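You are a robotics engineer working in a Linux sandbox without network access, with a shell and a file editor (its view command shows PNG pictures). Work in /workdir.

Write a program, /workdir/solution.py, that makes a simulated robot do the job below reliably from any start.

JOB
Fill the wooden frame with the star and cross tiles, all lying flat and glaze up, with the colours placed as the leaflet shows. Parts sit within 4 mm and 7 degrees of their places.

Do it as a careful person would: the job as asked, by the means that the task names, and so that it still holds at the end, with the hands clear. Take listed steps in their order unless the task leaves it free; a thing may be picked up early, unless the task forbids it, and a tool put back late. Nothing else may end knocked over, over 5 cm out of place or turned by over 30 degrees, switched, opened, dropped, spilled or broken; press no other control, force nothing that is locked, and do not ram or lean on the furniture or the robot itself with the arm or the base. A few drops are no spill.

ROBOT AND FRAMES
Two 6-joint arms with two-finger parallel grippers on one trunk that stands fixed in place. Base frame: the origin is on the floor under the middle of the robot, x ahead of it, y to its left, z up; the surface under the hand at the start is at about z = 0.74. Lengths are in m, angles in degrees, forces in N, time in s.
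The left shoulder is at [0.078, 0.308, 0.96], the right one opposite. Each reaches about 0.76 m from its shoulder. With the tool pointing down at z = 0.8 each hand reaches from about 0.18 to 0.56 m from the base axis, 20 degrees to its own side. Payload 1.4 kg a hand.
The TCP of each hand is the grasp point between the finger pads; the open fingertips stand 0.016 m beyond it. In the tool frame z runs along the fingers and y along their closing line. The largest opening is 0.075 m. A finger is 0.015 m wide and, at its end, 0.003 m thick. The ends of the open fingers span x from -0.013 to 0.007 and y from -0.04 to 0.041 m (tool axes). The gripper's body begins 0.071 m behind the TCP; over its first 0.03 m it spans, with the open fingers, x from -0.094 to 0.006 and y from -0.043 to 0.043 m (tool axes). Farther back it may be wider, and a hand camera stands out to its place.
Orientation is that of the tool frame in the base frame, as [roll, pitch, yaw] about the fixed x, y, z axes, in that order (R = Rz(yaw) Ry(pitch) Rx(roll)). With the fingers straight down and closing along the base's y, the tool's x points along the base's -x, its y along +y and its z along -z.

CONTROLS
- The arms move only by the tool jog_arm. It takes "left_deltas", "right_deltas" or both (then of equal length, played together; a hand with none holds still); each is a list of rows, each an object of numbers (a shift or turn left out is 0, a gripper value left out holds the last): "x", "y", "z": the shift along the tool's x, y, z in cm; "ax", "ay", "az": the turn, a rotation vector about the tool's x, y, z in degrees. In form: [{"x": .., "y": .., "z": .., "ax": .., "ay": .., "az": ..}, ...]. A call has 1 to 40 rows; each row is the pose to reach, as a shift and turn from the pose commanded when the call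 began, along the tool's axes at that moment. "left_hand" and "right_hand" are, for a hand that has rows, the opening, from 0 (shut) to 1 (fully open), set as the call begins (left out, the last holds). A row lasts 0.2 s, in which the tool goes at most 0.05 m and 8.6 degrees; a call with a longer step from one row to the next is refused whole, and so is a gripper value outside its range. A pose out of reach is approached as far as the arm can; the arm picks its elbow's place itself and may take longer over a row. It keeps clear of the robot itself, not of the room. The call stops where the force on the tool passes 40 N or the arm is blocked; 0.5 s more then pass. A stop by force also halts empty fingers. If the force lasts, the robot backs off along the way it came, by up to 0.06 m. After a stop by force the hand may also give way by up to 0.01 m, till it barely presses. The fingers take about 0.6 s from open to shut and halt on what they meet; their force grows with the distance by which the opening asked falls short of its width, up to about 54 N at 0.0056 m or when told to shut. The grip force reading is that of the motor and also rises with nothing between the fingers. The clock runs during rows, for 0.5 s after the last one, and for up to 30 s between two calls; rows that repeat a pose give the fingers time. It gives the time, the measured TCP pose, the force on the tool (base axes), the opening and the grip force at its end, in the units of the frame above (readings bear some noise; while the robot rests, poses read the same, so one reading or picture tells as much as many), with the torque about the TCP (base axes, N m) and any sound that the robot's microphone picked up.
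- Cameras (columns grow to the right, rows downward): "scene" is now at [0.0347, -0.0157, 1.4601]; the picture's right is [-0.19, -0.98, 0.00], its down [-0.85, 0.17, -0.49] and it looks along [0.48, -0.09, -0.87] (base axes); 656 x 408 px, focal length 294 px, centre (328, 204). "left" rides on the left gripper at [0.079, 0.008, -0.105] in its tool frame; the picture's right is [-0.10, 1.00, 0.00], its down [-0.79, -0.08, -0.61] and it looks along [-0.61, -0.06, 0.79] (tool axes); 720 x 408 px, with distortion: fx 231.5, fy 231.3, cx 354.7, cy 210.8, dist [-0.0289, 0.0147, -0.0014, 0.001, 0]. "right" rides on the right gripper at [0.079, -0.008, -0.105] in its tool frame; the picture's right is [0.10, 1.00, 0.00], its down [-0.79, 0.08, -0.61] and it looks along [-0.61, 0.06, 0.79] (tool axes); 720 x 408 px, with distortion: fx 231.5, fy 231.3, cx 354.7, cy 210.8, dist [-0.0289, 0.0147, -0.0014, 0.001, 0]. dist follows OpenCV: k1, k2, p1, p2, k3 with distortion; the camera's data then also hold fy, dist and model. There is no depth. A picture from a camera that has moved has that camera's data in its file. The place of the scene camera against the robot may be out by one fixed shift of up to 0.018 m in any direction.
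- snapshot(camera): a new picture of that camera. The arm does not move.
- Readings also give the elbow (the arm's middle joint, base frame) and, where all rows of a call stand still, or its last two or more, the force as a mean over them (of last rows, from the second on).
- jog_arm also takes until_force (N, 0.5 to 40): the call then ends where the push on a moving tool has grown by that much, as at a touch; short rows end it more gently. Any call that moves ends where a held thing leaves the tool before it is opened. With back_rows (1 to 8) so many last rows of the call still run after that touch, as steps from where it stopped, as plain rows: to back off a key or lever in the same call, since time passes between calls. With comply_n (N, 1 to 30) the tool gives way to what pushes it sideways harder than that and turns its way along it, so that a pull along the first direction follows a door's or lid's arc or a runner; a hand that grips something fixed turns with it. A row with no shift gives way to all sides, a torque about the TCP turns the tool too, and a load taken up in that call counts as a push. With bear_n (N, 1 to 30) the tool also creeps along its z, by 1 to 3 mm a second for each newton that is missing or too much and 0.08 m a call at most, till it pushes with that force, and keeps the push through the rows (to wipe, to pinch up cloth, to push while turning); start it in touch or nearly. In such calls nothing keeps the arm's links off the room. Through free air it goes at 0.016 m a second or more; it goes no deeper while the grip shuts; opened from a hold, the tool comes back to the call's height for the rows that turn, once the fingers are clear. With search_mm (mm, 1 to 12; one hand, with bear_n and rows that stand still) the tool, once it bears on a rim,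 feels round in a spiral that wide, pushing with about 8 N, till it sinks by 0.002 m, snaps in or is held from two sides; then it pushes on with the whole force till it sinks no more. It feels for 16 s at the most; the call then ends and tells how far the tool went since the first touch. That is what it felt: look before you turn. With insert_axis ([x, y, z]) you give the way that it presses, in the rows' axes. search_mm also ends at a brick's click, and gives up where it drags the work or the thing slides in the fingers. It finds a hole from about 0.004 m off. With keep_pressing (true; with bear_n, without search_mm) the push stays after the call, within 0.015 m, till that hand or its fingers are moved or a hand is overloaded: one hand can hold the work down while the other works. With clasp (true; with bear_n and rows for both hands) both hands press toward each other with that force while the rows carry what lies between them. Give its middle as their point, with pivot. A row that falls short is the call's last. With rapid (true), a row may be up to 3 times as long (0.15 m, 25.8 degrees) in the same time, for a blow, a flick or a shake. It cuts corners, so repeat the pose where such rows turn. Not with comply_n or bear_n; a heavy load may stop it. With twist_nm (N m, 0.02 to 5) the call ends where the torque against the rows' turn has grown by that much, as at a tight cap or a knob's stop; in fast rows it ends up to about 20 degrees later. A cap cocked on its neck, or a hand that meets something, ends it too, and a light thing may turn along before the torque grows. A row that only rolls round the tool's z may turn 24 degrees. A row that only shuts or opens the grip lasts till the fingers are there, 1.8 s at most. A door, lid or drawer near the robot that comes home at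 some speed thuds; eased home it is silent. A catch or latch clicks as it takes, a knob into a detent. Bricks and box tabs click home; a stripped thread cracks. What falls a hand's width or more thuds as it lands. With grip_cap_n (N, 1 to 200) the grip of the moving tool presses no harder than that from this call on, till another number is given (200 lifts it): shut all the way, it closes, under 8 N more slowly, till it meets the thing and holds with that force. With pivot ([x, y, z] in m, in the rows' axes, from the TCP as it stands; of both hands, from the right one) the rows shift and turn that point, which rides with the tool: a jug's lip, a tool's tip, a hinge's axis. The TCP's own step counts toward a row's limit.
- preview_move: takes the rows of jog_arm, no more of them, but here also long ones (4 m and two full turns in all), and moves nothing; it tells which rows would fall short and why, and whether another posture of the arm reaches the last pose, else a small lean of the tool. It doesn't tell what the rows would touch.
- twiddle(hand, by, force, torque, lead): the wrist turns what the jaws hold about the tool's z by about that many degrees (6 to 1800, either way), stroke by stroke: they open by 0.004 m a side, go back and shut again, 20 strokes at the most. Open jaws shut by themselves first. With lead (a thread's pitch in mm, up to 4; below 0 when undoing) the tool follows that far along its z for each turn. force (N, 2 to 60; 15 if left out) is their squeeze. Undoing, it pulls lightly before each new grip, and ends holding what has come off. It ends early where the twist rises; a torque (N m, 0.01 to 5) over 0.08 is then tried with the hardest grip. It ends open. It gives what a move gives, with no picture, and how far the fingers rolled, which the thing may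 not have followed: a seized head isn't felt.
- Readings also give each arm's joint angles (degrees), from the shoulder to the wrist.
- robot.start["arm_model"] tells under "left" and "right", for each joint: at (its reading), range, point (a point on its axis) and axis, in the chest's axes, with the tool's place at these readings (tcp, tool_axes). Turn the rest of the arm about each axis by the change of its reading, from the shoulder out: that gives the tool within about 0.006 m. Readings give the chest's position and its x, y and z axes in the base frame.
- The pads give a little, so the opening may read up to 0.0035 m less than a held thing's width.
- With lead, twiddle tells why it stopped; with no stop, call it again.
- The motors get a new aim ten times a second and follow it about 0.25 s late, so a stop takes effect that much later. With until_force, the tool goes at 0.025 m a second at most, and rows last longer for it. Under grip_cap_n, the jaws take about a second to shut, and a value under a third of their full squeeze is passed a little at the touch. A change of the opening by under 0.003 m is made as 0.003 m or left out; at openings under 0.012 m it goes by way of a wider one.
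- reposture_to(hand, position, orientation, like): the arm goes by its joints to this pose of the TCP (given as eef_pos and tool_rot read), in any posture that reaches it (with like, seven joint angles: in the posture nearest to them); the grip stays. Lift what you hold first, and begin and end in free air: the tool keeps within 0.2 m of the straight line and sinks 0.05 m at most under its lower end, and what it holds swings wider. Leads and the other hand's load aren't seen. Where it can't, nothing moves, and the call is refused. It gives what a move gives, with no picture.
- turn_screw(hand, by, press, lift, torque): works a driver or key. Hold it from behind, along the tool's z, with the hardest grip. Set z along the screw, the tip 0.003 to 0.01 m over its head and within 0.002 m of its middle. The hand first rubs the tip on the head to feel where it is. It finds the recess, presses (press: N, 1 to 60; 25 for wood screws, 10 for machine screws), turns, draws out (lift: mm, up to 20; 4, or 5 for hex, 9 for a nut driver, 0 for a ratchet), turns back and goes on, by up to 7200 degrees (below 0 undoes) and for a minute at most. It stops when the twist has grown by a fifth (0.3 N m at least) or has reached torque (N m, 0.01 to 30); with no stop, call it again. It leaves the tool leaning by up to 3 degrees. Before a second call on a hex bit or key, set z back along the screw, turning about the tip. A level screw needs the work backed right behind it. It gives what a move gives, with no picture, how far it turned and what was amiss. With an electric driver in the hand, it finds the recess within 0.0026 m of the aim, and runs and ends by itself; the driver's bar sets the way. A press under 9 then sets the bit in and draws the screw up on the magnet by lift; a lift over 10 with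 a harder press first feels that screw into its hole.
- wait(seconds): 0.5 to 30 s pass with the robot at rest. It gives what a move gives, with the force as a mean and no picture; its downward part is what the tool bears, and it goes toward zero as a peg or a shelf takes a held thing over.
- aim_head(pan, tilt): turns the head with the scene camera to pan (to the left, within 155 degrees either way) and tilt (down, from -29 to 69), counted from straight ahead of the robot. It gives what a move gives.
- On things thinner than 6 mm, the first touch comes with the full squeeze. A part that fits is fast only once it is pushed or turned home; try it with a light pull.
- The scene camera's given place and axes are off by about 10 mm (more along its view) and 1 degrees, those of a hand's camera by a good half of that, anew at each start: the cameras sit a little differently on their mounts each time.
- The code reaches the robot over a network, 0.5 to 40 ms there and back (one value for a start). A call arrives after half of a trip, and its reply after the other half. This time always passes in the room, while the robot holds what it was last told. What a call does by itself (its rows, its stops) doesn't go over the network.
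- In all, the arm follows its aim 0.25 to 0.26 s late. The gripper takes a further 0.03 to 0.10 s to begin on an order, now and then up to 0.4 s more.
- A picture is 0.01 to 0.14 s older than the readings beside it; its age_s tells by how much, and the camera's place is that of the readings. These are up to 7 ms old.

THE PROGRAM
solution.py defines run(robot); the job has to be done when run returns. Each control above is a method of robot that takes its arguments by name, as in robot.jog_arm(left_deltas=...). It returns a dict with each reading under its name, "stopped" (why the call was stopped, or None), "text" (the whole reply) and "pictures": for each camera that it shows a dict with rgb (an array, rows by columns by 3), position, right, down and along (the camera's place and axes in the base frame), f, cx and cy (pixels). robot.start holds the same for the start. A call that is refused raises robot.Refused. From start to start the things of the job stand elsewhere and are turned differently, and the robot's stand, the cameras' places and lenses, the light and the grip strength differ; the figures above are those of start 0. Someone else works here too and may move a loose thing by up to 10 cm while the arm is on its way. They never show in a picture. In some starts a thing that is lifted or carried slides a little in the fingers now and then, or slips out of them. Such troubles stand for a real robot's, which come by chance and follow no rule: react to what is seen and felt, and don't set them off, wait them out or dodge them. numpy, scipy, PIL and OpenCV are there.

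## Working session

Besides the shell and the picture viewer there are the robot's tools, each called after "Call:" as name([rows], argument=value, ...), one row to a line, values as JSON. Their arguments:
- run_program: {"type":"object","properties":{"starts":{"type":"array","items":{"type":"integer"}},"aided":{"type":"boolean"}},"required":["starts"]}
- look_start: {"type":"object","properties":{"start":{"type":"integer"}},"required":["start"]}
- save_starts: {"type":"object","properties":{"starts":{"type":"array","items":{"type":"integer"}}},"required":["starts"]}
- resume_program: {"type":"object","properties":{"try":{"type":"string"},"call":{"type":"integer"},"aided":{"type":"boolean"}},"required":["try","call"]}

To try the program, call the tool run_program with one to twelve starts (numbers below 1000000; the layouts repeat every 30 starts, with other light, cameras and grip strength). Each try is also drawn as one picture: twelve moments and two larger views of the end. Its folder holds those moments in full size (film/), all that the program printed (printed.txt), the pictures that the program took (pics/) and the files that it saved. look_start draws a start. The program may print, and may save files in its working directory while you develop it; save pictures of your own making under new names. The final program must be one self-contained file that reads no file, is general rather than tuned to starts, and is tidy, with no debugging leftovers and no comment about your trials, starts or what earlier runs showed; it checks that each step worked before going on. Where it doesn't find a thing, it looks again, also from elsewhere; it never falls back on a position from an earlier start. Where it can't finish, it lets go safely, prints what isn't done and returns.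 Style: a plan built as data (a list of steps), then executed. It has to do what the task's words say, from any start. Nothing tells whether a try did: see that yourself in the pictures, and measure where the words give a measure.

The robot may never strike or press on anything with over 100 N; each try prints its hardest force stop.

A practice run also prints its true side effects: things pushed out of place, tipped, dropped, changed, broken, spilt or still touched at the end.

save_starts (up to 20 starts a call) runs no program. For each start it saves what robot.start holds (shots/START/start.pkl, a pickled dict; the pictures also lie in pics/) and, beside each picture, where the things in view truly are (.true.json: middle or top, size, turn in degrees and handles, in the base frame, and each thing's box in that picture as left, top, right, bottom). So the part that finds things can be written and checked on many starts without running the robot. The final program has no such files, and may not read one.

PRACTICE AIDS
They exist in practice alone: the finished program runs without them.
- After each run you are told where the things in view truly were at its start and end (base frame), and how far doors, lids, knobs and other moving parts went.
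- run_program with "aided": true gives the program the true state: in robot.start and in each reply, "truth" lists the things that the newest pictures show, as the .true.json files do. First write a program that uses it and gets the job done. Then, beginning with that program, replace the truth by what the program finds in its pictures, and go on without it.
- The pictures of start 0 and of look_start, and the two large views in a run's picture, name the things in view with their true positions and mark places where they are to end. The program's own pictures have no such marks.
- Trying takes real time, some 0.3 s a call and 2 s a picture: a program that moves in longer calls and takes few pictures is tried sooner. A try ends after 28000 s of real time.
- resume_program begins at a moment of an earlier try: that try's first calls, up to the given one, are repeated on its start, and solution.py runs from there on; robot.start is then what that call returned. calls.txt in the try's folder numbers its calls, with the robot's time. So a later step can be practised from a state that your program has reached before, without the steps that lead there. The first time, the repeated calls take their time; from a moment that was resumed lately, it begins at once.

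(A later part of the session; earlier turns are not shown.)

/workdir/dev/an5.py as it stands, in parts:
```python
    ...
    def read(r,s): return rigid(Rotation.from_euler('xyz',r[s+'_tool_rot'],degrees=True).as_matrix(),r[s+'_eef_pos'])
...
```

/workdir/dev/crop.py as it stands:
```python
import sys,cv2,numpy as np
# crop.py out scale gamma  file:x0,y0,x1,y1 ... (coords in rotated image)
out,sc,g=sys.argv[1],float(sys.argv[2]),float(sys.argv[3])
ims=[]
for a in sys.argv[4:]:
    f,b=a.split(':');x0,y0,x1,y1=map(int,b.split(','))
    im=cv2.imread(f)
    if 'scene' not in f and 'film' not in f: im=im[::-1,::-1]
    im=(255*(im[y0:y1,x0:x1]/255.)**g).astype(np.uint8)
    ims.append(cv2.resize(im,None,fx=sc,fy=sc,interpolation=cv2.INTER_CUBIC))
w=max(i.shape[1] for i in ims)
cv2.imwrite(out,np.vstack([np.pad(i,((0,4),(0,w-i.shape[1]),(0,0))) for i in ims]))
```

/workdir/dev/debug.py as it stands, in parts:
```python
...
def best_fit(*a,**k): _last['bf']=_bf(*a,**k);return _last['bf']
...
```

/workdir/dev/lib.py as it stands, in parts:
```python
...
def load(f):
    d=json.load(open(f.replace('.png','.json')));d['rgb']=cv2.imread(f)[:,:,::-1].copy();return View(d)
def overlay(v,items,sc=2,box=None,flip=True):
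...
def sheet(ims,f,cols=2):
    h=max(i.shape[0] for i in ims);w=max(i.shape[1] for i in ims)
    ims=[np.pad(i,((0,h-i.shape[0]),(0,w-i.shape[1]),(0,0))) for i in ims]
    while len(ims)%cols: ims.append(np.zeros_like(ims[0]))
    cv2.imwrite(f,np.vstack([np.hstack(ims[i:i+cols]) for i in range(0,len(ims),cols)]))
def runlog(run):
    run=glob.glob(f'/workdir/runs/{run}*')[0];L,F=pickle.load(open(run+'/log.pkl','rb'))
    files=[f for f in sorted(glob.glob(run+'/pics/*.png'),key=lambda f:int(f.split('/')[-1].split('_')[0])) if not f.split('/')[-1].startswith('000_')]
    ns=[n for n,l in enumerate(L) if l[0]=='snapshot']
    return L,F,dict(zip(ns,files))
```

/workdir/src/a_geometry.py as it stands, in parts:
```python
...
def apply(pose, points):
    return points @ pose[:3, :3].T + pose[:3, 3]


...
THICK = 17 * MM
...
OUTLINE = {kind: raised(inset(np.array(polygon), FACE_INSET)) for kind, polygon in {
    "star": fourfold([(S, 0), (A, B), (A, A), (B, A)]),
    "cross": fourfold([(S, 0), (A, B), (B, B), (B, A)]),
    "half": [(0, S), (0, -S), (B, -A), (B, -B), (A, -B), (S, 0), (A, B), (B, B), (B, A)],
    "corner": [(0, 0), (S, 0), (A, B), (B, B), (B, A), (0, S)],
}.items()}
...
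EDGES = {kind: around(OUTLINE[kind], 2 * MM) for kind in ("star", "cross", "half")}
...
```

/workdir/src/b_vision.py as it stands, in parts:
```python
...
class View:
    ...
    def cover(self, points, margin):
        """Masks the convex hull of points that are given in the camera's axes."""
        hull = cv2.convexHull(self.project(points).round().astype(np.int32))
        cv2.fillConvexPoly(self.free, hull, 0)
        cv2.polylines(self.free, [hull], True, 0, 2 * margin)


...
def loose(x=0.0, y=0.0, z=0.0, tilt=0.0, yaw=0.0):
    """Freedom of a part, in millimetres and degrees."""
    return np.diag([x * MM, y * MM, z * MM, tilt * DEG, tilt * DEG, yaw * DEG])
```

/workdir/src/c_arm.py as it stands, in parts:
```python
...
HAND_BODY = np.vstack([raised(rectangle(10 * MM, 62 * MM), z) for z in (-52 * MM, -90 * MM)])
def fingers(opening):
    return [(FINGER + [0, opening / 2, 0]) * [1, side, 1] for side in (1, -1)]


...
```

```bash
cd /workdir; cat dev/debug.py dev/lib.py dev/ov.py build.sh; ls runs; ls runs/013 | head -30
```

```text
# ======== development hooks (not part of the final program)
import time as _time, pickle as _pickle, functools as _ft, os as _os
np.set_printoptions(precision=1,suppress=True,linewidth=220,floatmode='fixed')
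_notes=open('notes.txt','w');_LOG=[];_FITS=[];_N=[0];_last={}
def say(*a): print(*a,file=_notes,flush=True)
def six(m): return np.asarray(m)/np.repeat([MM,DEG],3)
def pl(p): return '(%.0f %.0f %.1f %.1f)'%(p[0,3]*1e3,p[1,3]*1e3,p[2,3]*1e3,heading(p)/DEG)
class _Rec:
    def __init__(s,robot): s.robot=robot;s.start=robot.start;s.Refused=robot.Refused;_LOG.append(('start',{},{k:v for k,v in dict(robot.start).items() if k!='pictures'}))
    def __getattr__(s,name):
        def call(**kw):
            _N[0]+=1
            r=getattr(s.robot,name)(**kw);d=dict(r)
            if 'pictures' in d: d['pictures']={c:{k:v for k,v in p.items() if k!='rgb'} for c,p in d['pictures'].items()}
            _LOG.append((name,kw,d));_last.update(d)
            if d.get('stopped') or 'out of reach' in d.get('text',''): say(_N[0],'!!!',d.get('stopped'),[l for l in d['text'].split('\n') if 'reach' in l])
            extra=[l for l in d.get('text','').split('\n') if any(w in l for w in('sound','heard','thud','click','slip','left the','microphone'))]
            if extra: say(_N[0],'!!! text',extra)
            return r
        return call
def _hook(cls,name,after=None,before=None):
    f=getattr(cls,name,None)
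    if f is None: return
    @_ft.wraps(f)
    def g(s,*a,**k):
        c=before(s,*a,**k) if before else None
        try: r=f(s,*a,**k)
        except Trouble as e:
            if not getattr(e,'said',0): say(_N[0],'TROUBLE in',name,e);e.said=1
            raise
        if after: after(s,r,c,*a,**k)
        return r
    setattr(cls,name,g)
def _fol(s,r,c,path,*a,**k):
    if VERBOSE: say(_N[0],'   move',s.side[0],'dq',(path[-1]-c)/DEG,'err',np.array2string((s.joints-path[-1])/DEG,precision=2),'op %.1f'%(s.opening*1e3))
VERBOSE=False
_hook(Arm,'follow',_fol,lambda s,*a,**k:s.joints.copy())
_hook(Arm,'calibrate',lambda s,r,c:say(_N[0],'calibrate',s.side,r,six(untwist(inv(s.given)@s.camera))))
def _acc(s,r,c,view,found): _last['fit']=found;_FITS.append((_N[0],s.side,'world',found.pose,found.score,s.opening,s.camera,s.tool))
_hook(Arm,'accept',_acc)
def _sc(): return 'sc %.2f seen %.2f'%(_last['fit'].score,_last['fit'].seen)
def _frame(s,r,c,arm,*a,**k):
    t='';_FITS[-1]=_FITS[-1][:2]+('frame',)+_FITS[-1][3:]
    if _last.get('slot') is not None: t='OFF %s'%six(untwist(inv(arm.frame@_last['slot'])@arm.tool@s.hold))
    say(_N[0],' frame',pl(arm.frame),_sc(),'dq',arm.error/DEG,t)
_hook(Job,'see_frame',_frame)
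def _tile(s,r,c,arm,view,tile,*a,**k):
    t='';_FITS[-1]=_FITS[-1][:2]+(tile.kind,)+_FITS[-1][3:]
    if _last.get('grasp') is not None: t='OFF %s'%six(untwist(inv(tile.pose)@arm.tool@inv(_last['grasp'].pose)))
    say(_N[0],' tile',pl(tile.pose),_sc(),'dq',arm.error/DEG,t)
_hook(Job,'see_tile',_tile)
def _held(s,r,c,arm,*a,**k):
    _FITS.append((_N[0],arm.side,s.held.kind,inv(arm.camera)@s.hold,_last['bf'].score,arm.opening,arm.camera,arm.tool))
    say(_N[0],' held',six(untwist(_last['grasp'].pose@s.hold)),'sc %.2f seen %.2f op %.1f'%(_last['bf'].score,_last['bf'].seen,arm.opening*1e3))
_hook(Job,'see_held',_held)
_bf=best_fit
def best_fit(*a,**k): _last['bf']=_bf(*a,**k);return _last['bf']
def _pick(s,arm,tile,grasp,*a,**k):
    _last['grasp']=grasp;_last['slot']=None
    say(_N[0],'PICK',arm.side,tile.kind,tile.colour,pl(tile.pose),'tilt %.0f w %.0f'%(grasp.tilt/DEG,grasp.width*1e3),'q',backward(arm.side,tile.pose@grasp.pose)/DEG,'lead',np.array2string(arm.lead.ravel()/DEG,precision=2))
_hook(Job,'pick',None,_pick)
def _ins(s,arm,slot,*a,**k): _last['slot']=slot;say(_N[0],'INSERT',pl(slot),'q',backward(arm.side,arm.frame@slot@inv(s.hold))/DEG)
_hook(Job,'insert',None,_ins)
def _chk(s,*a,**k): _last['slot']=None
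_hook(Job,'check',lambda s,r,c,*a,**k:say(_N[0],'CHECK',six(r[0]),'sc %.2f'%r[1]),_chk)
_hook(Job,'spot',lambda s,r,c,*a,**k:say(_N[0],'spot',len(s.tiles),' '.join(t.kind[0]+t.colour[0]+pl(t.pose) for t in s.tiles)))
_hook(Job,'drag_frame',None,lambda s,g,*a,**k:say(_N[0],'DRAG to',pl(g)))
_run=run
def run(robot):
    t=_time.time()
    try: _run(_Rec(robot))
    finally:
        say('real time %.0f'%(_time.time()-t),'clock',_last.get('clock'),'calls',_N[0]);_pickle.dump((_LOG,_FITS),open('log.pkl','wb'))
import json,glob,pickle,sys,os,time
def src(*names):
    return '\n'.join(open('/workdir/src/'+f).read() for f in sorted(os.listdir('/workdir/src')) if f.endswith('.py') and (not names or f[0] in names))
exec(src(*os.environ.get('PARTS','')))
np.set_printoptions(precision=2,suppress=True,linewidth=200)
def load(f):
    d=json.load(open(f.replace('.png','.json')));d['rgb']=cv2.imread(f)[:,:,::-1].copy();return View(d)
def overlay(v,items,sc=2,box=None,flip=True):
    im=cv2.resize(v.image[:,:,::-1].astype(np.uint8),None,fx=sc,fy=sc,interpolation=cv2.INTER_CUBIC);allp=[]
    for edges,pose,col in items:
        px=v.project(apply(pose,edges[:,:3]));ok=v.shows(px[None])[0];allp.append(px)
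        for p,o in zip(px,ok):
            cv2.circle(im,tuple(((p+.5)*sc*16-8).astype(int).tolist()),int(6*sc) if o else 6,col if o else (128,128,128),-1,cv2.LINE_AA,4)
    if box=='auto':
        a=np.vstack(allp);box=np.r_[np.maximum(a.min(0)-20,0),a.max(0)+20]
    if box is not None:
        b=(np.array(box)*sc).astype(int);im=im[b[1]:b[3],b[0]:b[2]]
    return im[::-1,::-1].copy() if flip else im
def label(im,t): cv2.putText(im,t,(4,16),0,.5,(0,0,0),3);cv2.putText(im,t,(4,16),0,.5,(0,255,255),1);return im
def sheet(ims,f,cols=2):
    h=max(i.shape[0] for i in ims);w=max(i.shape[1] for i in ims)
    ims=[np.pad(i,((0,h-i.shape[0]),(0,w-i.shape[1]),(0,0))) for i in ims]
    while len(ims)%cols: ims.append(np.zeros_like(ims[0]))
    cv2.imwrite(f,np.vstack([np.hstack(ims[i:i+cols]) for i in range(0,len(ims),cols)]))
def runlog(run):
    run=glob.glob(f'/workdir/runs/{run}*')[0];L,F=pickle.load(open(run+'/log.pkl','rb'))
    files=[f for f in sorted(glob.glob(run+'/pics/*.png'),key=lambda f:int(f.split('/')[-1].split('_')[0])) if not f.split('/')[-1].startswith('000_')]
    ns=[n for n,l in enumerate(L) if l[0]=='snapshot']
    return L,F,dict(zip(ns,files))
# ov.py run cols scale box|auto n...
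exec(open('/workdir/dev/lib.py').read())
L,F,P=runlog(sys.argv[1]);ims=[]
box=None if sys.argv[4]=='all' else 'auto' if sys.argv[4]=='auto' else tuple(map(int,sys.argv[4].split(',')))
for n in map(int,sys.argv[5:]):
    n=min(k for k in P if k>=n);v=load(P[n]);v.image=255*(v.image/255)**.8
    items=[(EDGES[f[2]],f[3],(0,0,255) if f[2]=='frame' else (255,0,255)) for f in F if f[0]==n and f[2] in EDGES]
    ims.append(label(overlay(v,items,float(sys.argv[3]),box if items or box!='auto' else None,'scene' not in P[n]),str(n)))
sheet(ims,'/workdir/dev/a.png',int(sys.argv[2]))
#!/bin/bash
cd /workdir
if [ "$1" = final ]; then cat src/*.py > solution.py; else cat src/*.py dev/debug.py "$@" > solution.py; fi
python3 -c "import ast;ast.parse(open('solution.py').read())"
002_start1
004_start4
005_start15
005_start4
006_start29
007_start4
008_start1
009_start1
010_start1
011_start23
012_start23
013_start1ls: cannot access 'runs/013': No such file or directory
```

```bash
cd /workdir; cat dev/geo1.py; ls runs/013_start1 runs/013_start1/pics | head -80; grep -v -e spot runs/013_start1/notes.txt | sed 's/ dq \[[^]]*\]//; s/ lead.*//' | tail -70
```

```text
import sys,glob; sys.path.insert(0,'dev')
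from vis0 import *
np.set_printoptions(precision=2,suppress=True,linewidth=200)
# geometry: zrim, zfloor, inner a,b, tile inset, table z, outer b
G0=np.array([.027,.0185,.0964,.0644,.0006,0.,.0822])
def frame(g):
    parts=[trace(rect(.1144,g[6]),g[0],counts(rect(.1144,.0824),.004)),trace(rect(g[2],g[3]),g[0],counts(rect(.0964,.0644),.004)),
      trace(rect(g[2],g[3]),g[1],counts(rect(.0964,.0644),.006)),trace(rect(.1144,g[6]),g[5],counts(rect(.1144,.0824),.006))]
    for k,(x,y) in enumerate(rect(.096,.064)):
        parts.append(trace(apply(planar(x,y,k*np.pi/2),np.c_[inset(NOM['corner'],g[4]),np.zeros(6)])[:,:2],.035,counts(NOM['corner'],.002)))
    return np.vstack([p[0] for p in parts]),np.vstack([p[1] for p in parts])
Hm=np.zeros((400,520),np.float32)
def fill(poly,z): cv2.fillPoly(Hm,[np.round((poly/.0005+[260,200])*16).astype(np.int32)],z,shift=4)
fill(rect(.114,.082),.027);fill(rect(.0968,.0648),.018)
for k,(x,y) in enumerate(rect(.096,.064)): fill(apply(planar(x,y,k*np.pi/2),np.c_[NOM['corner'],np.zeros(6)])[:,:2],.035)
P0=frame(G0)[0]
def vis(C):
    ok=np.ones(len(P0),bool)
    for h in np.arange(.0015,.035,.001):
        q=P0+(C-P0)*(h/(C[2]-P0[:,2]))[:,None];ij=np.clip(np.round(q[:,:2]/.0005+[260,200]).astype(int),0,[519,399])
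        ok&=Hm[ij[:,1],ij[:,0]]<q[:,2]
    return ok
def fmask(v,side):
    m=np.zeros(v.img.shape[:2],np.uint8)
    g=cv2.GaussianBlur(v.img,(0,0),1);d=((g.max(2)<85)&(g[...,0]<g[...,2]*1.12)&(g[...,1]<g[...,2]*1.15)).astype(np.uint8)
    d=cv2.morphologyEx(d,cv2.MORPH_OPEN,np.ones((3,3)))
    return cv2.dilate(d,np.ones((9,9)))
def fitframe(v,F,side,geo=False,g=G0,coarse=True):
    m=fmask(v,side);Tc=inv(v.T)@F
    def visible(x,P,uv):
        ij=np.clip(uv.round().astype(int),0,[719,407]);return vis(inv(Tc@twist(x))[:3,3])&(m[ij[:,1],ij[:,0]]==0)
    PT=frame(g)
    def model(x):
        P,T=frame(g+x[6:]) if len(x)>6 else PT;M=Tc@twist(x);return apply(M,P),T@M[:3,:3].T
    best=None;rng=np.random.default_rng(0)
    for k in range(14 if coarse else 1):
        x=rng.normal(size=6)*[.008,.008,.005,.02,.02,.02]*(k>0)
        x,I=fit(v,model,x,[.02]*3+[.08]*3,visible,(16,10,6,4,2.5,2),x0=np.zeros(6))
        if best is None or I['score']>best[1]['score']: best=x,I
        if I['score']>.7: break
    x,I=best
    if geo: x,I=fit(v,model,np.r_[x,np.zeros(7)],[.02]*3+[.08]*3+[.003]*7,visible,(4,2.5,2,2))
    return F@inv(Tc@twist(x)),x,I
if __name__=='__main__':
    ims=[];Hs=np.zeros((7,7));bs=np.zeros(7)
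    for d,F,fs in (('runs/004_start4',planar(.489,.08,np.radians(-92),.74),['002_right','014_right','035_left','037_left','039_left','042_left']),
      ('runs/006_start29',planar(.464,-.027,np.radians(-83),.74),[f.split('/')[-1][:-4] for f in sorted(glob.glob('runs/006_start29/pics/*left.png'))[8::9]])):
      for f in fs:
        v=load(f'{d}/pics/{f}.png');C,x,I=fitframe(v,F,f[4:],True)
        print(f,'score %.2f rms %.2f'%(I['score'],np.sqrt(np.average(I['res']**2,weights=I['w']))),'geo',(G0+x[6:])*1000,'cam err',(C[:3,3]-v.T[:3,3])*1000,Rot.from_matrix(C[:3,:3]@v.T[:3,:3].T).as_rotvec(degrees=True))
        h=inv(inv(I['H'])[6:,6:]);Hs+=h;bs+=h@x[6:]
        ims.append(draw(v,[I],2))
    print((G0+np.linalg.solve(Hs,bs))*1000,np.sqrt(np.diag(inv(Hs)))*1000)
    sheet(ims[1:7],'dev/a.png',2)
runs/013_start1:
calls.txt
film
film.png
log.pkl
notes.txt
pics
printed.txt
solution.py

runs/013_start1/pics:
000_left.json
000_left.png
000_right.json
000_right.png
000_scene.json
000_scene.png
007_scene.json
007_scene.png
010_left.json
010_left.png
013_left.json
013_left.png
015_left.json
015_left.png
017_left.json
017_left.png
020_left.json
020_left.png
025_right.json
025_right.png
027_right.json
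027_right.png
029_right.json
029_right.png
032_right.json
032_right.png
034_right.json
034_right.png
037_right.json
037_right.png
039_right.json
039_right.png
041_right.json
041_right.png
045_right.json
045_right.png
047_right.json
047_right.png
052_right.json
052_right.png
055_right.json
055_right.png
057_right.json
057_right.png
059_right.json
059_right.png
060_right.json
060_right.png
062_right.json
062_right.png
065_right.json
065_right.png
067_right.json
067_right.png
070_right.json
070_right.png
072_right.json
072_right.png
074_right.json
074_right.png
077_right.json
077_right.png
079_right.json
079_right.png
081_right.json
081_right.png
084_right.json
084_right.png
086_right.json
11 calibrate left True [ -3.6  -1.0 -10.1   0.3   0.3   0.3]
23 calibrate right True [-4.6  2.4 -7.1 -0.1 -0.3 -0.3]
29 DRAG to (330 -28 775.0 -10.0)
31  frame (448 -8 775.0 -11.9) sc 0.69 seen 0.80 
33  frame (448 -8 775.0 -12.1) sc 0.69 seen 0.46 
35  frame (448 -8 775.0 -12.2) sc 0.69 seen 0.39 
38  frame (448 -8 775.0 -12.1) sc 0.71 seen 0.36 
40  frame (376 -5 775.0 -9.3) sc 0.76 seen 0.40 
44  frame (377 -6 775.0 -9.9) sc 0.71 seen 0.66 
44 PICK right half teal (406 -320 763.0 71.5) tilt 15 w 31 q [ -0.5  29.2 119.0  17.5  94.6  17.4]
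46  tile (408 -320 762.1 72.2) sc 0.71 seen 1.00 OFF [ 0.6 -1.0 57.5 -0.7 -0.0 -0.8]
48  tile (408 -319 761.8 73.1) sc 0.74 seen 1.00 OFF [-1.8  3.1 12.3  0.4  0.2 -0.9]
50  tile (408 -319 761.5 73.1) sc 0.74 seen 1.00 OFF [-0.4  0.1 11.3 -0.2 -0.2  0.2]
51  tile (408 -319 761.5 73.2) sc 0.74 seen 1.00 OFF [-0.3  0.2 11.3 -0.0 -0.1  0.1]
53  tile (408 -318 761.4 72.9) sc 0.80 seen 1.00 OFF [-0.2 -0.4 -0.7  0.5 -0.1  0.2]
55  held [ 0.2  0.4  0.7 -1.0  0.1 -0.6] sc 0.65 seen 0.60 op 29.6
57  held [ 0.3  0.4  0.9 -1.3  0.7 -0.4] sc 0.80 seen 0.62 op 29.6
57 INSERT (64 32 0.0 180.0) q [ 40.4  55.6  67.2  47.0  80.6 -39.2]
59  held [ 0.3  0.7  0.7 -1.7  0.3  0.3] sc 0.57 seen 0.63 op 29.6
59  frame (373 -9 775.0 -9.8) sc 0.70 seen 0.46 OFF [ 2.1 -1.4 32.0  0.4 -1.3  0.5]
61  held [ 0.4  0.9  0.7 -2.0  0.3  0.5] sc 0.64 seen 0.63 op 29.6
61  frame (373 -9 775.0 -10.0) sc 0.69 seen 0.47 OFF [ 1.1 -0.0 16.6 -0.2 -0.4  0.3]
63  held [ 0.4  0.9  0.8 -2.4  0.3  0.7] sc 0.66 seen 0.63 op 29.6
63  frame (374 -9 775.0 -10.1) sc 0.66 seen 0.48 OFF [ 1.6  1.8 15.0 -0.3 -0.4 -0.0]
65  held [ 0.3  1.0  0.8 -2.3  0.4  0.5] sc 0.64 seen 0.63 op 29.6
65  frame (374 -9 775.0 -10.1) sc 0.67 seen 0.47 OFF [ 1.3  1.8 15.3 -0.3 -0.3 -0.0]
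67  held [ 0.3  0.9  0.8 -2.2  0.0  0.5] sc 0.63 seen 0.63 op 29.6
67  frame (374 -9 775.0 -10.0) sc 0.69 seen 0.46 OFF [-0.9 -0.7 20.0 -0.9 -0.0 -0.1]
69  held [ 0.3  1.0  0.8 -2.1 -0.1  0.5] sc 0.60 seen 0.63 op 29.6
69  frame (374 -8 775.0 -9.9) sc 0.69 seen 0.46 OFF [-0.8 -0.5 20.1 -0.8 -0.2 -0.1]
71  held [ 0.3  1.0  0.9 -2.1 -0.2  0.5] sc 0.63 seen 0.63 op 29.6
71  frame (374 -9 775.0 -9.9) sc 0.69 seen 0.46 OFF [-0.8 -0.4 20.2 -0.8 -0.2 -0.1]
73  held [ 0.4  1.1  0.8 -1.9  0.0  0.6] sc 0.67 seen 0.62 op 29.6
73  frame (374 -9 775.0 -10.0) sc 0.67 seen 0.47 OFF [ 0.6  0.6 11.3 -0.1 -0.6  0.1]
75  held [ 0.3  1.2  0.9 -2.0 -0.0  0.7] sc 0.62 seen 0.63 op 29.6
75  frame (374 -9 775.0 -10.1) sc 0.70 seen 0.46 OFF [-0.2 -0.4 10.0 -0.3 -0.4  0.2]
77  frame (374 -9 775.0 -10.1) sc 0.64 seen 0.53 
77 CHECK [-0.4  0.4 -2.1 -1.5 -0.0 -0.1] sc 0.67
80  frame (374 -9 775.0 -10.0) sc 0.69 seen 0.56 
80 CHECK [-0.6  0.8 -1.6 -2.0  2.0 -0.4] sc 0.78
80 PICK right half teal (395 -396 763.0 -6.7) tilt 5 w 31 q [-19.9  35.6 107.7  35.6  94.9  76.7]
82  tile (394 -396 763.1 -6.3) sc 0.66 seen 1.00 OFF [ 4.6  1.6 51.3  0.1 -0.6 -0.8]
84  tile (396 -397 762.8 -6.1) sc 0.62 seen 1.00 OFF [-2.4  3.5 12.0 -0.0 -0.1 -0.5]
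86  tile (396 -397 762.9 -6.0) sc 0.64 seen 1.00 OFF [ 1.4 -0.1  9.2 -1.1 -1.1 -0.1]
87  tile (397 -397 762.9 -6.0) sc 0.65 seen 1.00 OFF [ 1.4  0.1  9.3 -1.2 -1.3 -0.1]
89  tile (397 -397 763.0 -6.1) sc 0.67 seen 1.00 OFF [-0.6  0.4  0.8 -1.0 -0.7  0.0]
91  held [ 0.0 -0.4 -1.1  1.3  0.9 -0.9] sc 0.62 seen 0.64 op 29.6
93  held [ 0.2 -0.5 -1.1  1.7  1.1 -0.6] sc 0.69 seen 0.64 op 29.6
93 INSERT (64 -32 0.0 180.0) q [ 36.9  48.9  79.5  47.4  84.6 -43.5]
95  held [ 0.1  0.4 -1.2 -0.6  0.7  0.2] sc 0.59 seen 0.66 op 29.6
95  frame (374 -3 775.0 -10.1) sc 0.54 seen 0.58 OFF [-0.3  7.6 37.3 -1.6 -0.5  0.8]
97  held [ 0.1  0.6 -1.1 -1.7  0.1  0.6] sc 0.67 seen 0.67 op 29.6
97  frame (373 -4 775.0 -10.4) sc 0.59 seen 0.55 OFF [ 1.3  0.4 18.8 -0.6 -1.4  0.7]
99  held [ 0.0  0.6 -1.1 -1.8 -0.2  0.4] sc 0.73 seen 0.66 op 29.6
99  frame (373 -5 775.0 -10.5) sc 0.58 seen 0.54 OFF [ 0.3  0.2 18.9 -0.7 -1.3 -0.3]
101  held [ 0.0  0.7 -1.0 -1.9 -0.3  0.4] sc 0.66 seen 0.66 op 29.6
101  frame (372 -3 775.0 -10.3) sc 0.59 seen 0.53 OFF [-1.4  1.2 13.7  0.1 -0.6 -0.3]
103  held [ 0.1  0.7 -1.0 -1.9 -0.3  0.6] sc 0.69 seen 0.67 op 29.6
103  frame (372 -4 775.0 -10.3) sc 0.58 seen 0.53 OFF [-0.5  0.2 13.2 -0.2 -1.0  0.1]
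105  held [ 0.0  0.7 -0.9 -1.9 -0.2  0.5] sc 0.72 seen 0.66 op 29.6
105  frame (372 -4 775.0 -10.4) sc 0.57 seen 0.53 OFF [ 1.0  1.5  7.8  0.2 -1.5 -0.0]
107  held [-0.0  0.7 -0.9 -1.9  0.0  0.3] sc 0.65 seen 0.66 op 29.6
107 TROUBLE in see_frame the frame is not in sight
real time 160 clock 122.5 calls 107
```

```bash
cd /workdir; python3 dev/ov.py 013 2 3 auto 80 95
```

```text
(no output)
```

View /workdir/dev/a.png

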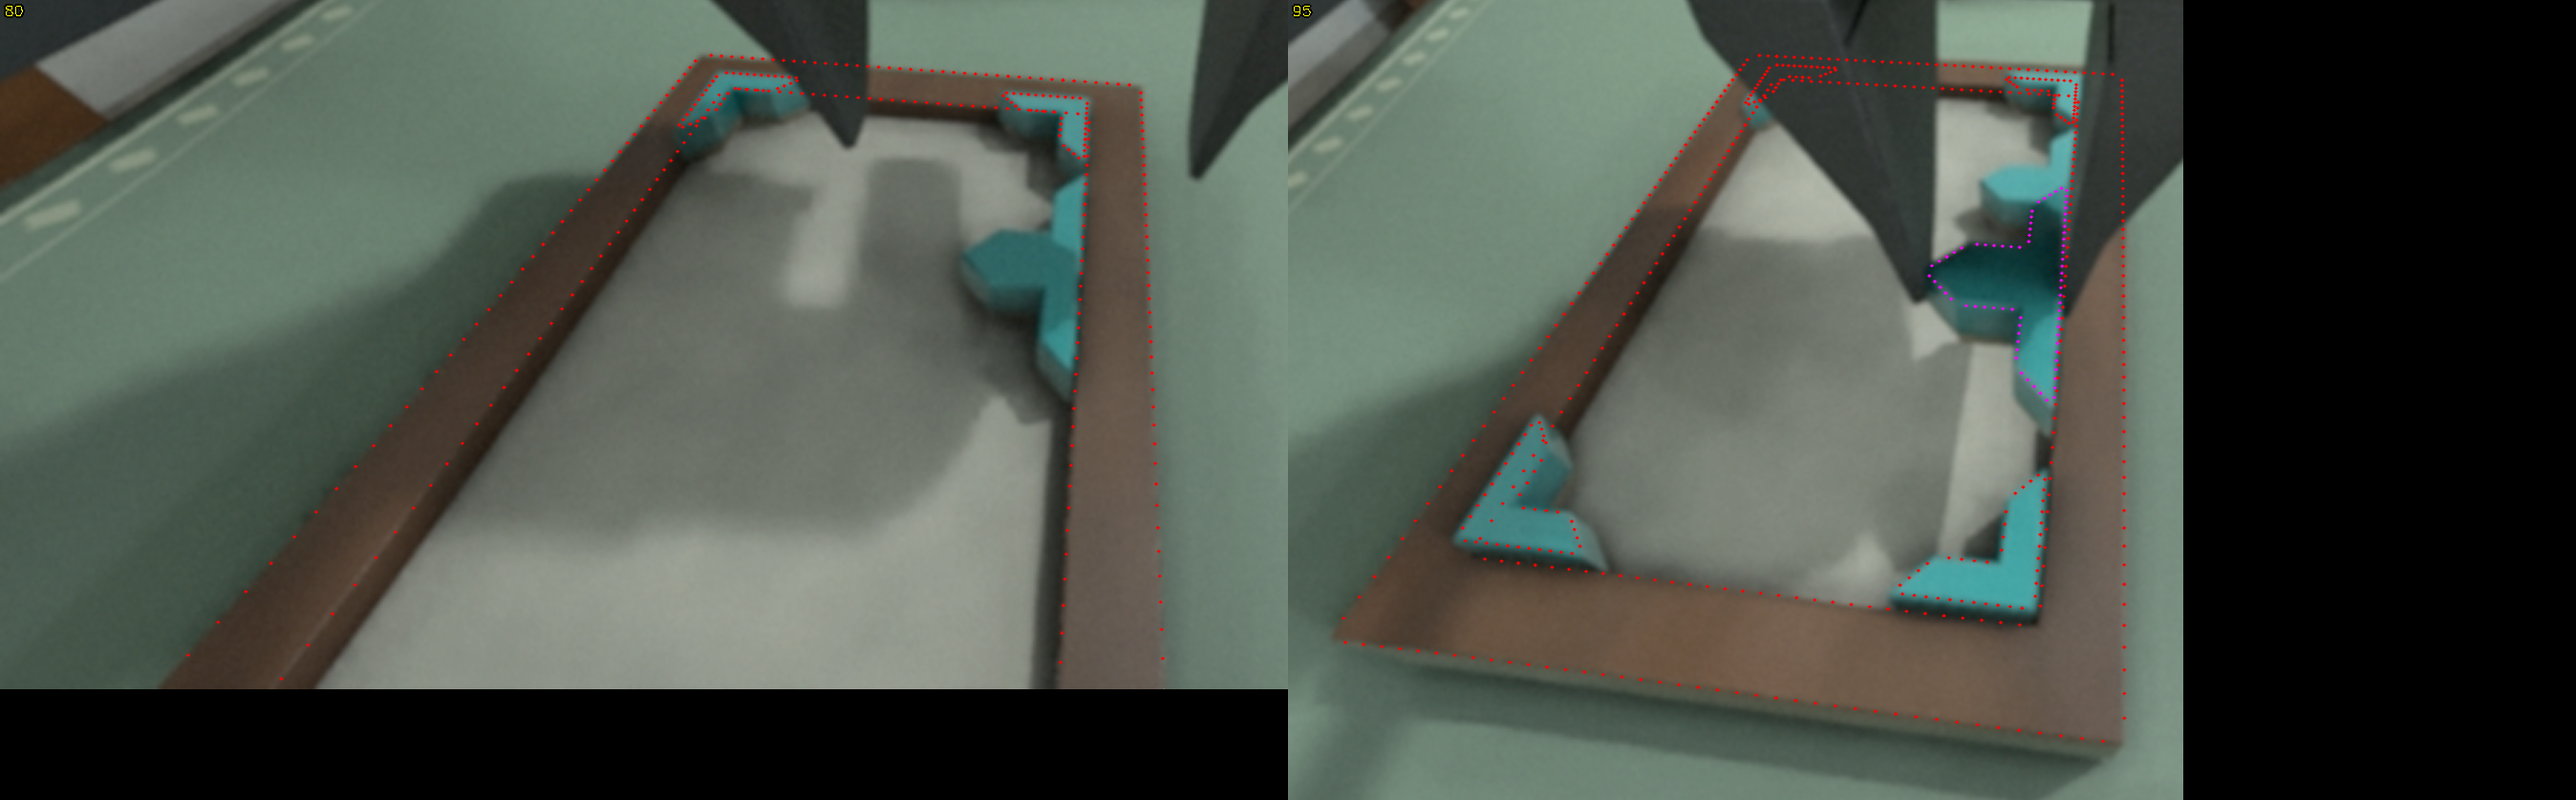

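```bash
cd /workdir; cat > dev/t3.py <<'E'
exec(open('/workdir/dev/lib.py').read())
L,F,P=runlog('013')
def masked(n):
    fs=[f for f in F if f[0]==n];v=load(P[n]);_,side,_,_,_,op,cam,tool=fs[-1]
    for finger in fingers(op):
        for part in (finger[:2], finger[1:]): v.cover(apply(inv(cam), part.reshape(-1, 3)), 2)
    v.cover(apply(inv(cam), HAND_BODY), 4)
    if len(fs)>1:
        o=OUTLINE[fs[0][2]];v.cover(apply(fs[0][3],np.vstack([o,o-[0,0,THICK]])),2)
    return v,fs[-1]
ims=[]
for n in (95,105,107):
    if n==107: continue
    v,f=masked(n)
    for tries in (0,30):
        r=best_fit(v,EDGES['frame'],f[3],loose(5,5,5,2,2),tries,.99)
        print(n,f[4],r.score,r.amounts*[5,5,5,2,2,2])
    ims.append(overlay(v,[(EDGES['frame'],r.pose,(0,0,255))],3,'auto'))
sheet(ims,'dev/a.png',2)
E
python3 dev/t3.py; grep ' frame' runs/013_start1/notes.txt | sed 's/OFF.*//'
```

```text
95 0.5369215399111057 0.534723553814249 [ 0.01  0.    0.    0.03  0.01 -0.01]
95 0.5369215399111057 0.534723553814249 [ 0.01  0.    0.    0.03  0.01 -0.01]
105 0.5697911920925376 0.569189184808426 [-0.   -0.    0.03  0.04 -0.01 -0.01]
105 0.5697911920925376 0.5700559247277284 [ 0.   -0.    0.03  0.04 -0.   -0.01]
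31  frame (448 -8 775.0 -11.9) sc 0.69 seen 0.80 dq [ 1.2  0.9 -0.7  1.5  2.6 -0.3] 
33  frame (448 -8 775.0 -12.1) sc 0.69 seen 0.46 dq [ 1.2  1.0 -0.8  1.5  2.6 -0.3] 
35  frame (448 -8 775.0 -12.2) sc 0.69 seen 0.39 dq [ 1.2  1.0 -0.8  1.6  2.5 -0.4] 
38  frame (448 -8 775.0 -12.1) sc 0.71 seen 0.36 dq [ 1.2  1.1 -0.8  1.5  2.5 -0.4] 
40  frame (376 -5 775.0 -9.3) sc 0.76 seen 0.40 dq [ 1.2  1.5 -0.9  0.8  2.8 -0.5] 
44  frame (377 -6 775.0 -9.9) sc 0.71 seen 0.66 dq [ 1.4  1.6 -0.9  1.2  2.2 -0.3] 
59  frame (373 -9 775.0 -9.8) sc 0.70 seen 0.46 dq [ 1.5  0.9 -1.2  2.3  2.1  0.3] 
61  frame (373 -9 775.0 -10.0) sc 0.69 seen 0.47 dq [ 1.5  1.1 -1.2  2.2  1.8  0.3] 
63  frame (374 -9 775.0 -10.1) sc 0.66 seen 0.48 dq [ 1.5  1.2 -1.3  2.2  1.8  0.3] 
65  frame (374 -9 775.0 -10.1) sc 0.67 seen 0.47 dq [ 1.5  1.2 -1.3  2.3  1.9  0.4] 
67  frame (374 -9 775.0 -10.0) sc 0.69 seen 0.46 dq [ 1.5  1.2 -1.3  2.3  1.9  0.3] 
69  frame (374 -8 775.0 -9.9) sc 0.69 seen 0.46 dq [ 1.5  1.1 -1.4  2.3  1.9  0.3] 
71  frame (374 -9 775.0 -9.9) sc 0.69 seen 0.46 dq [ 1.5  1.1 -1.4  2.3  1.9  0.3] 
73  frame (374 -9 775.0 -10.0) sc 0.67 seen 0.47 dq [ 1.6  1.1 -1.4  2.4  2.0  0.3] 
75  frame (374 -9 775.0 -10.1) sc 0.70 seen 0.46 dq [ 1.6  1.1 -1.5  2.4  2.0  0.3] 
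77  frame (374 -9 775.0 -10.1) sc 0.64 seen 0.53 dq [ 1.6  1.2 -1.5  2.4  2.0  0.3] 
80  frame (374 -9 775.0 -10.0) sc 0.69 seen 0.56 dq [ 1.6  1.2 -1.5  2.3  2.0  0.3] 
95  frame (374 -3 775.0 -10.1) sc 0.54 seen 0.58 dq [ 2.0  0.7 -1.4  1.6  2.4  1.6] 
97  frame (373 -4 775.0 -10.4) sc 0.59 seen 0.55 dq [ 2.1  0.9 -1.4  1.8  2.3  1.5] 
99  frame (373 -5 775.0 -10.5) sc 0.58 seen 0.54 dq [ 2.2  0.9 -1.4  1.8  2.4  1.5] 
101  frame (372 -3 775.0 -10.3) sc 0.59 seen 0.53 dq [ 2.2  0.8 -1.4  1.8  2.4  1.5] 
103  frame (372 -4 775.0 -10.3) sc 0.58 seen 0.53 dq [ 2.2  0.9 -1.4  1.8  2.5  1.5] 
105  frame (372 -4 775.0 -10.4) sc 0.57 seen 0.53 dq [ 2.2  0.8 -1.4  1.9  2.5  1.5] 
107 TROUBLE in see_frame the frame is not in sight
```

View /workdir/dev/a.png

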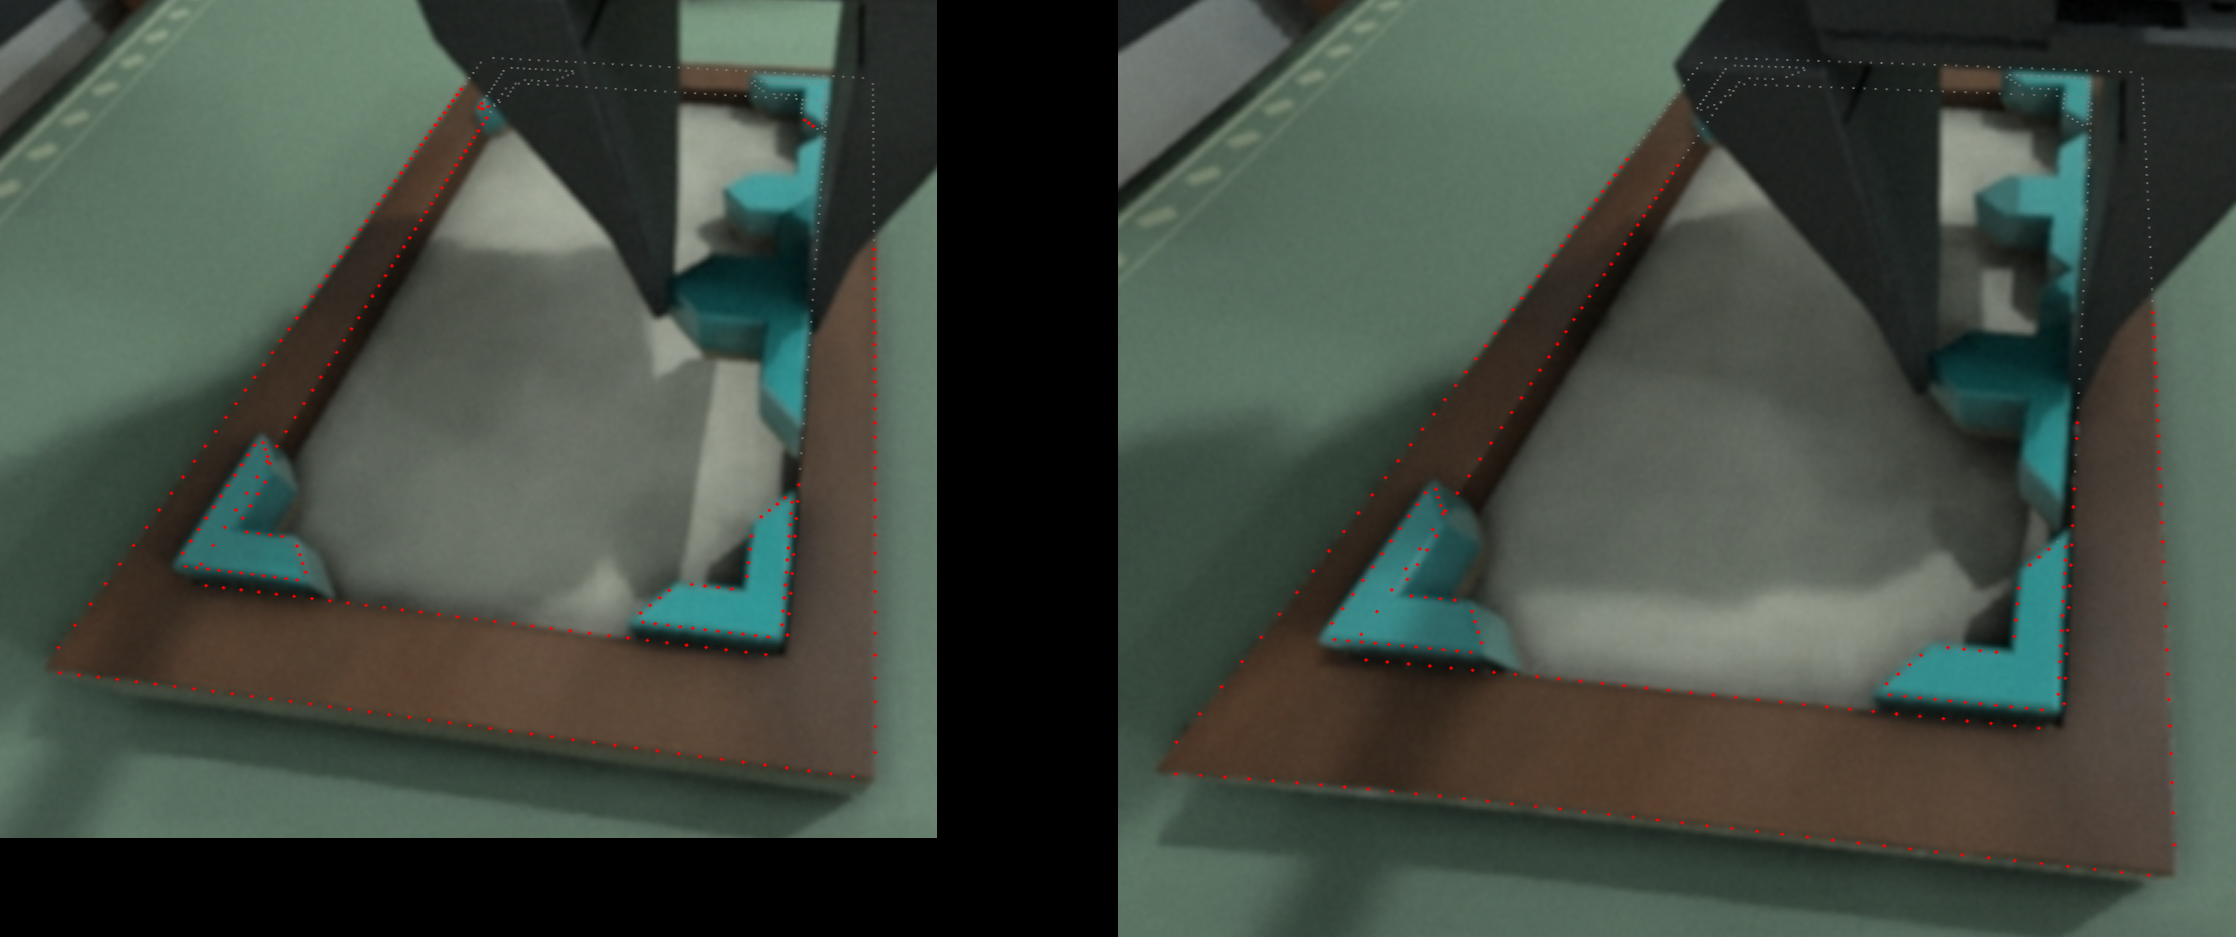

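```bash
cd /workdir; python3 dev/crop.py dev/a.png 8 0.7 $(python3 - <<'E'
exec(open('/workdir/dev/lib.py').read())
L,F,P=runlog('013');print(P[95]+':330,40,560,160')
E
); python3 - <<'E'
exec(open('/workdir/dev/lib.py').read())
L,F,P=runlog('013');print(P[95],open(P[95].replace('.png','.json')).read().replace('\n','').replace(' ',''))
f=[f for f in F if f[0]==95][-1];print(inv(f[3]))
E
```

```text
/workdir/runs/013_start1/pics/112_right.png {"position":[0.4161,-0.1525,0.9119],"right":[-0.9969,0.0752,0.0235],"down":[0.069,0.6894,0.7211],"along":[0.0381,0.7205,-0.6924],"f":231.5,"cx":354.7,"cy":210.8,"fy":231.3,"dist":[-0.0289,0.0147,-0.0014,0.001,0],"model":"radial","age_s":0.021}
[[-0.99 -0.07 -0.08  0.06]
 [-0.11  0.72  0.69 -0.13]
 [ 0.    0.69 -0.72  0.15]
 [ 0.    0.    0.    1.  ]]
```

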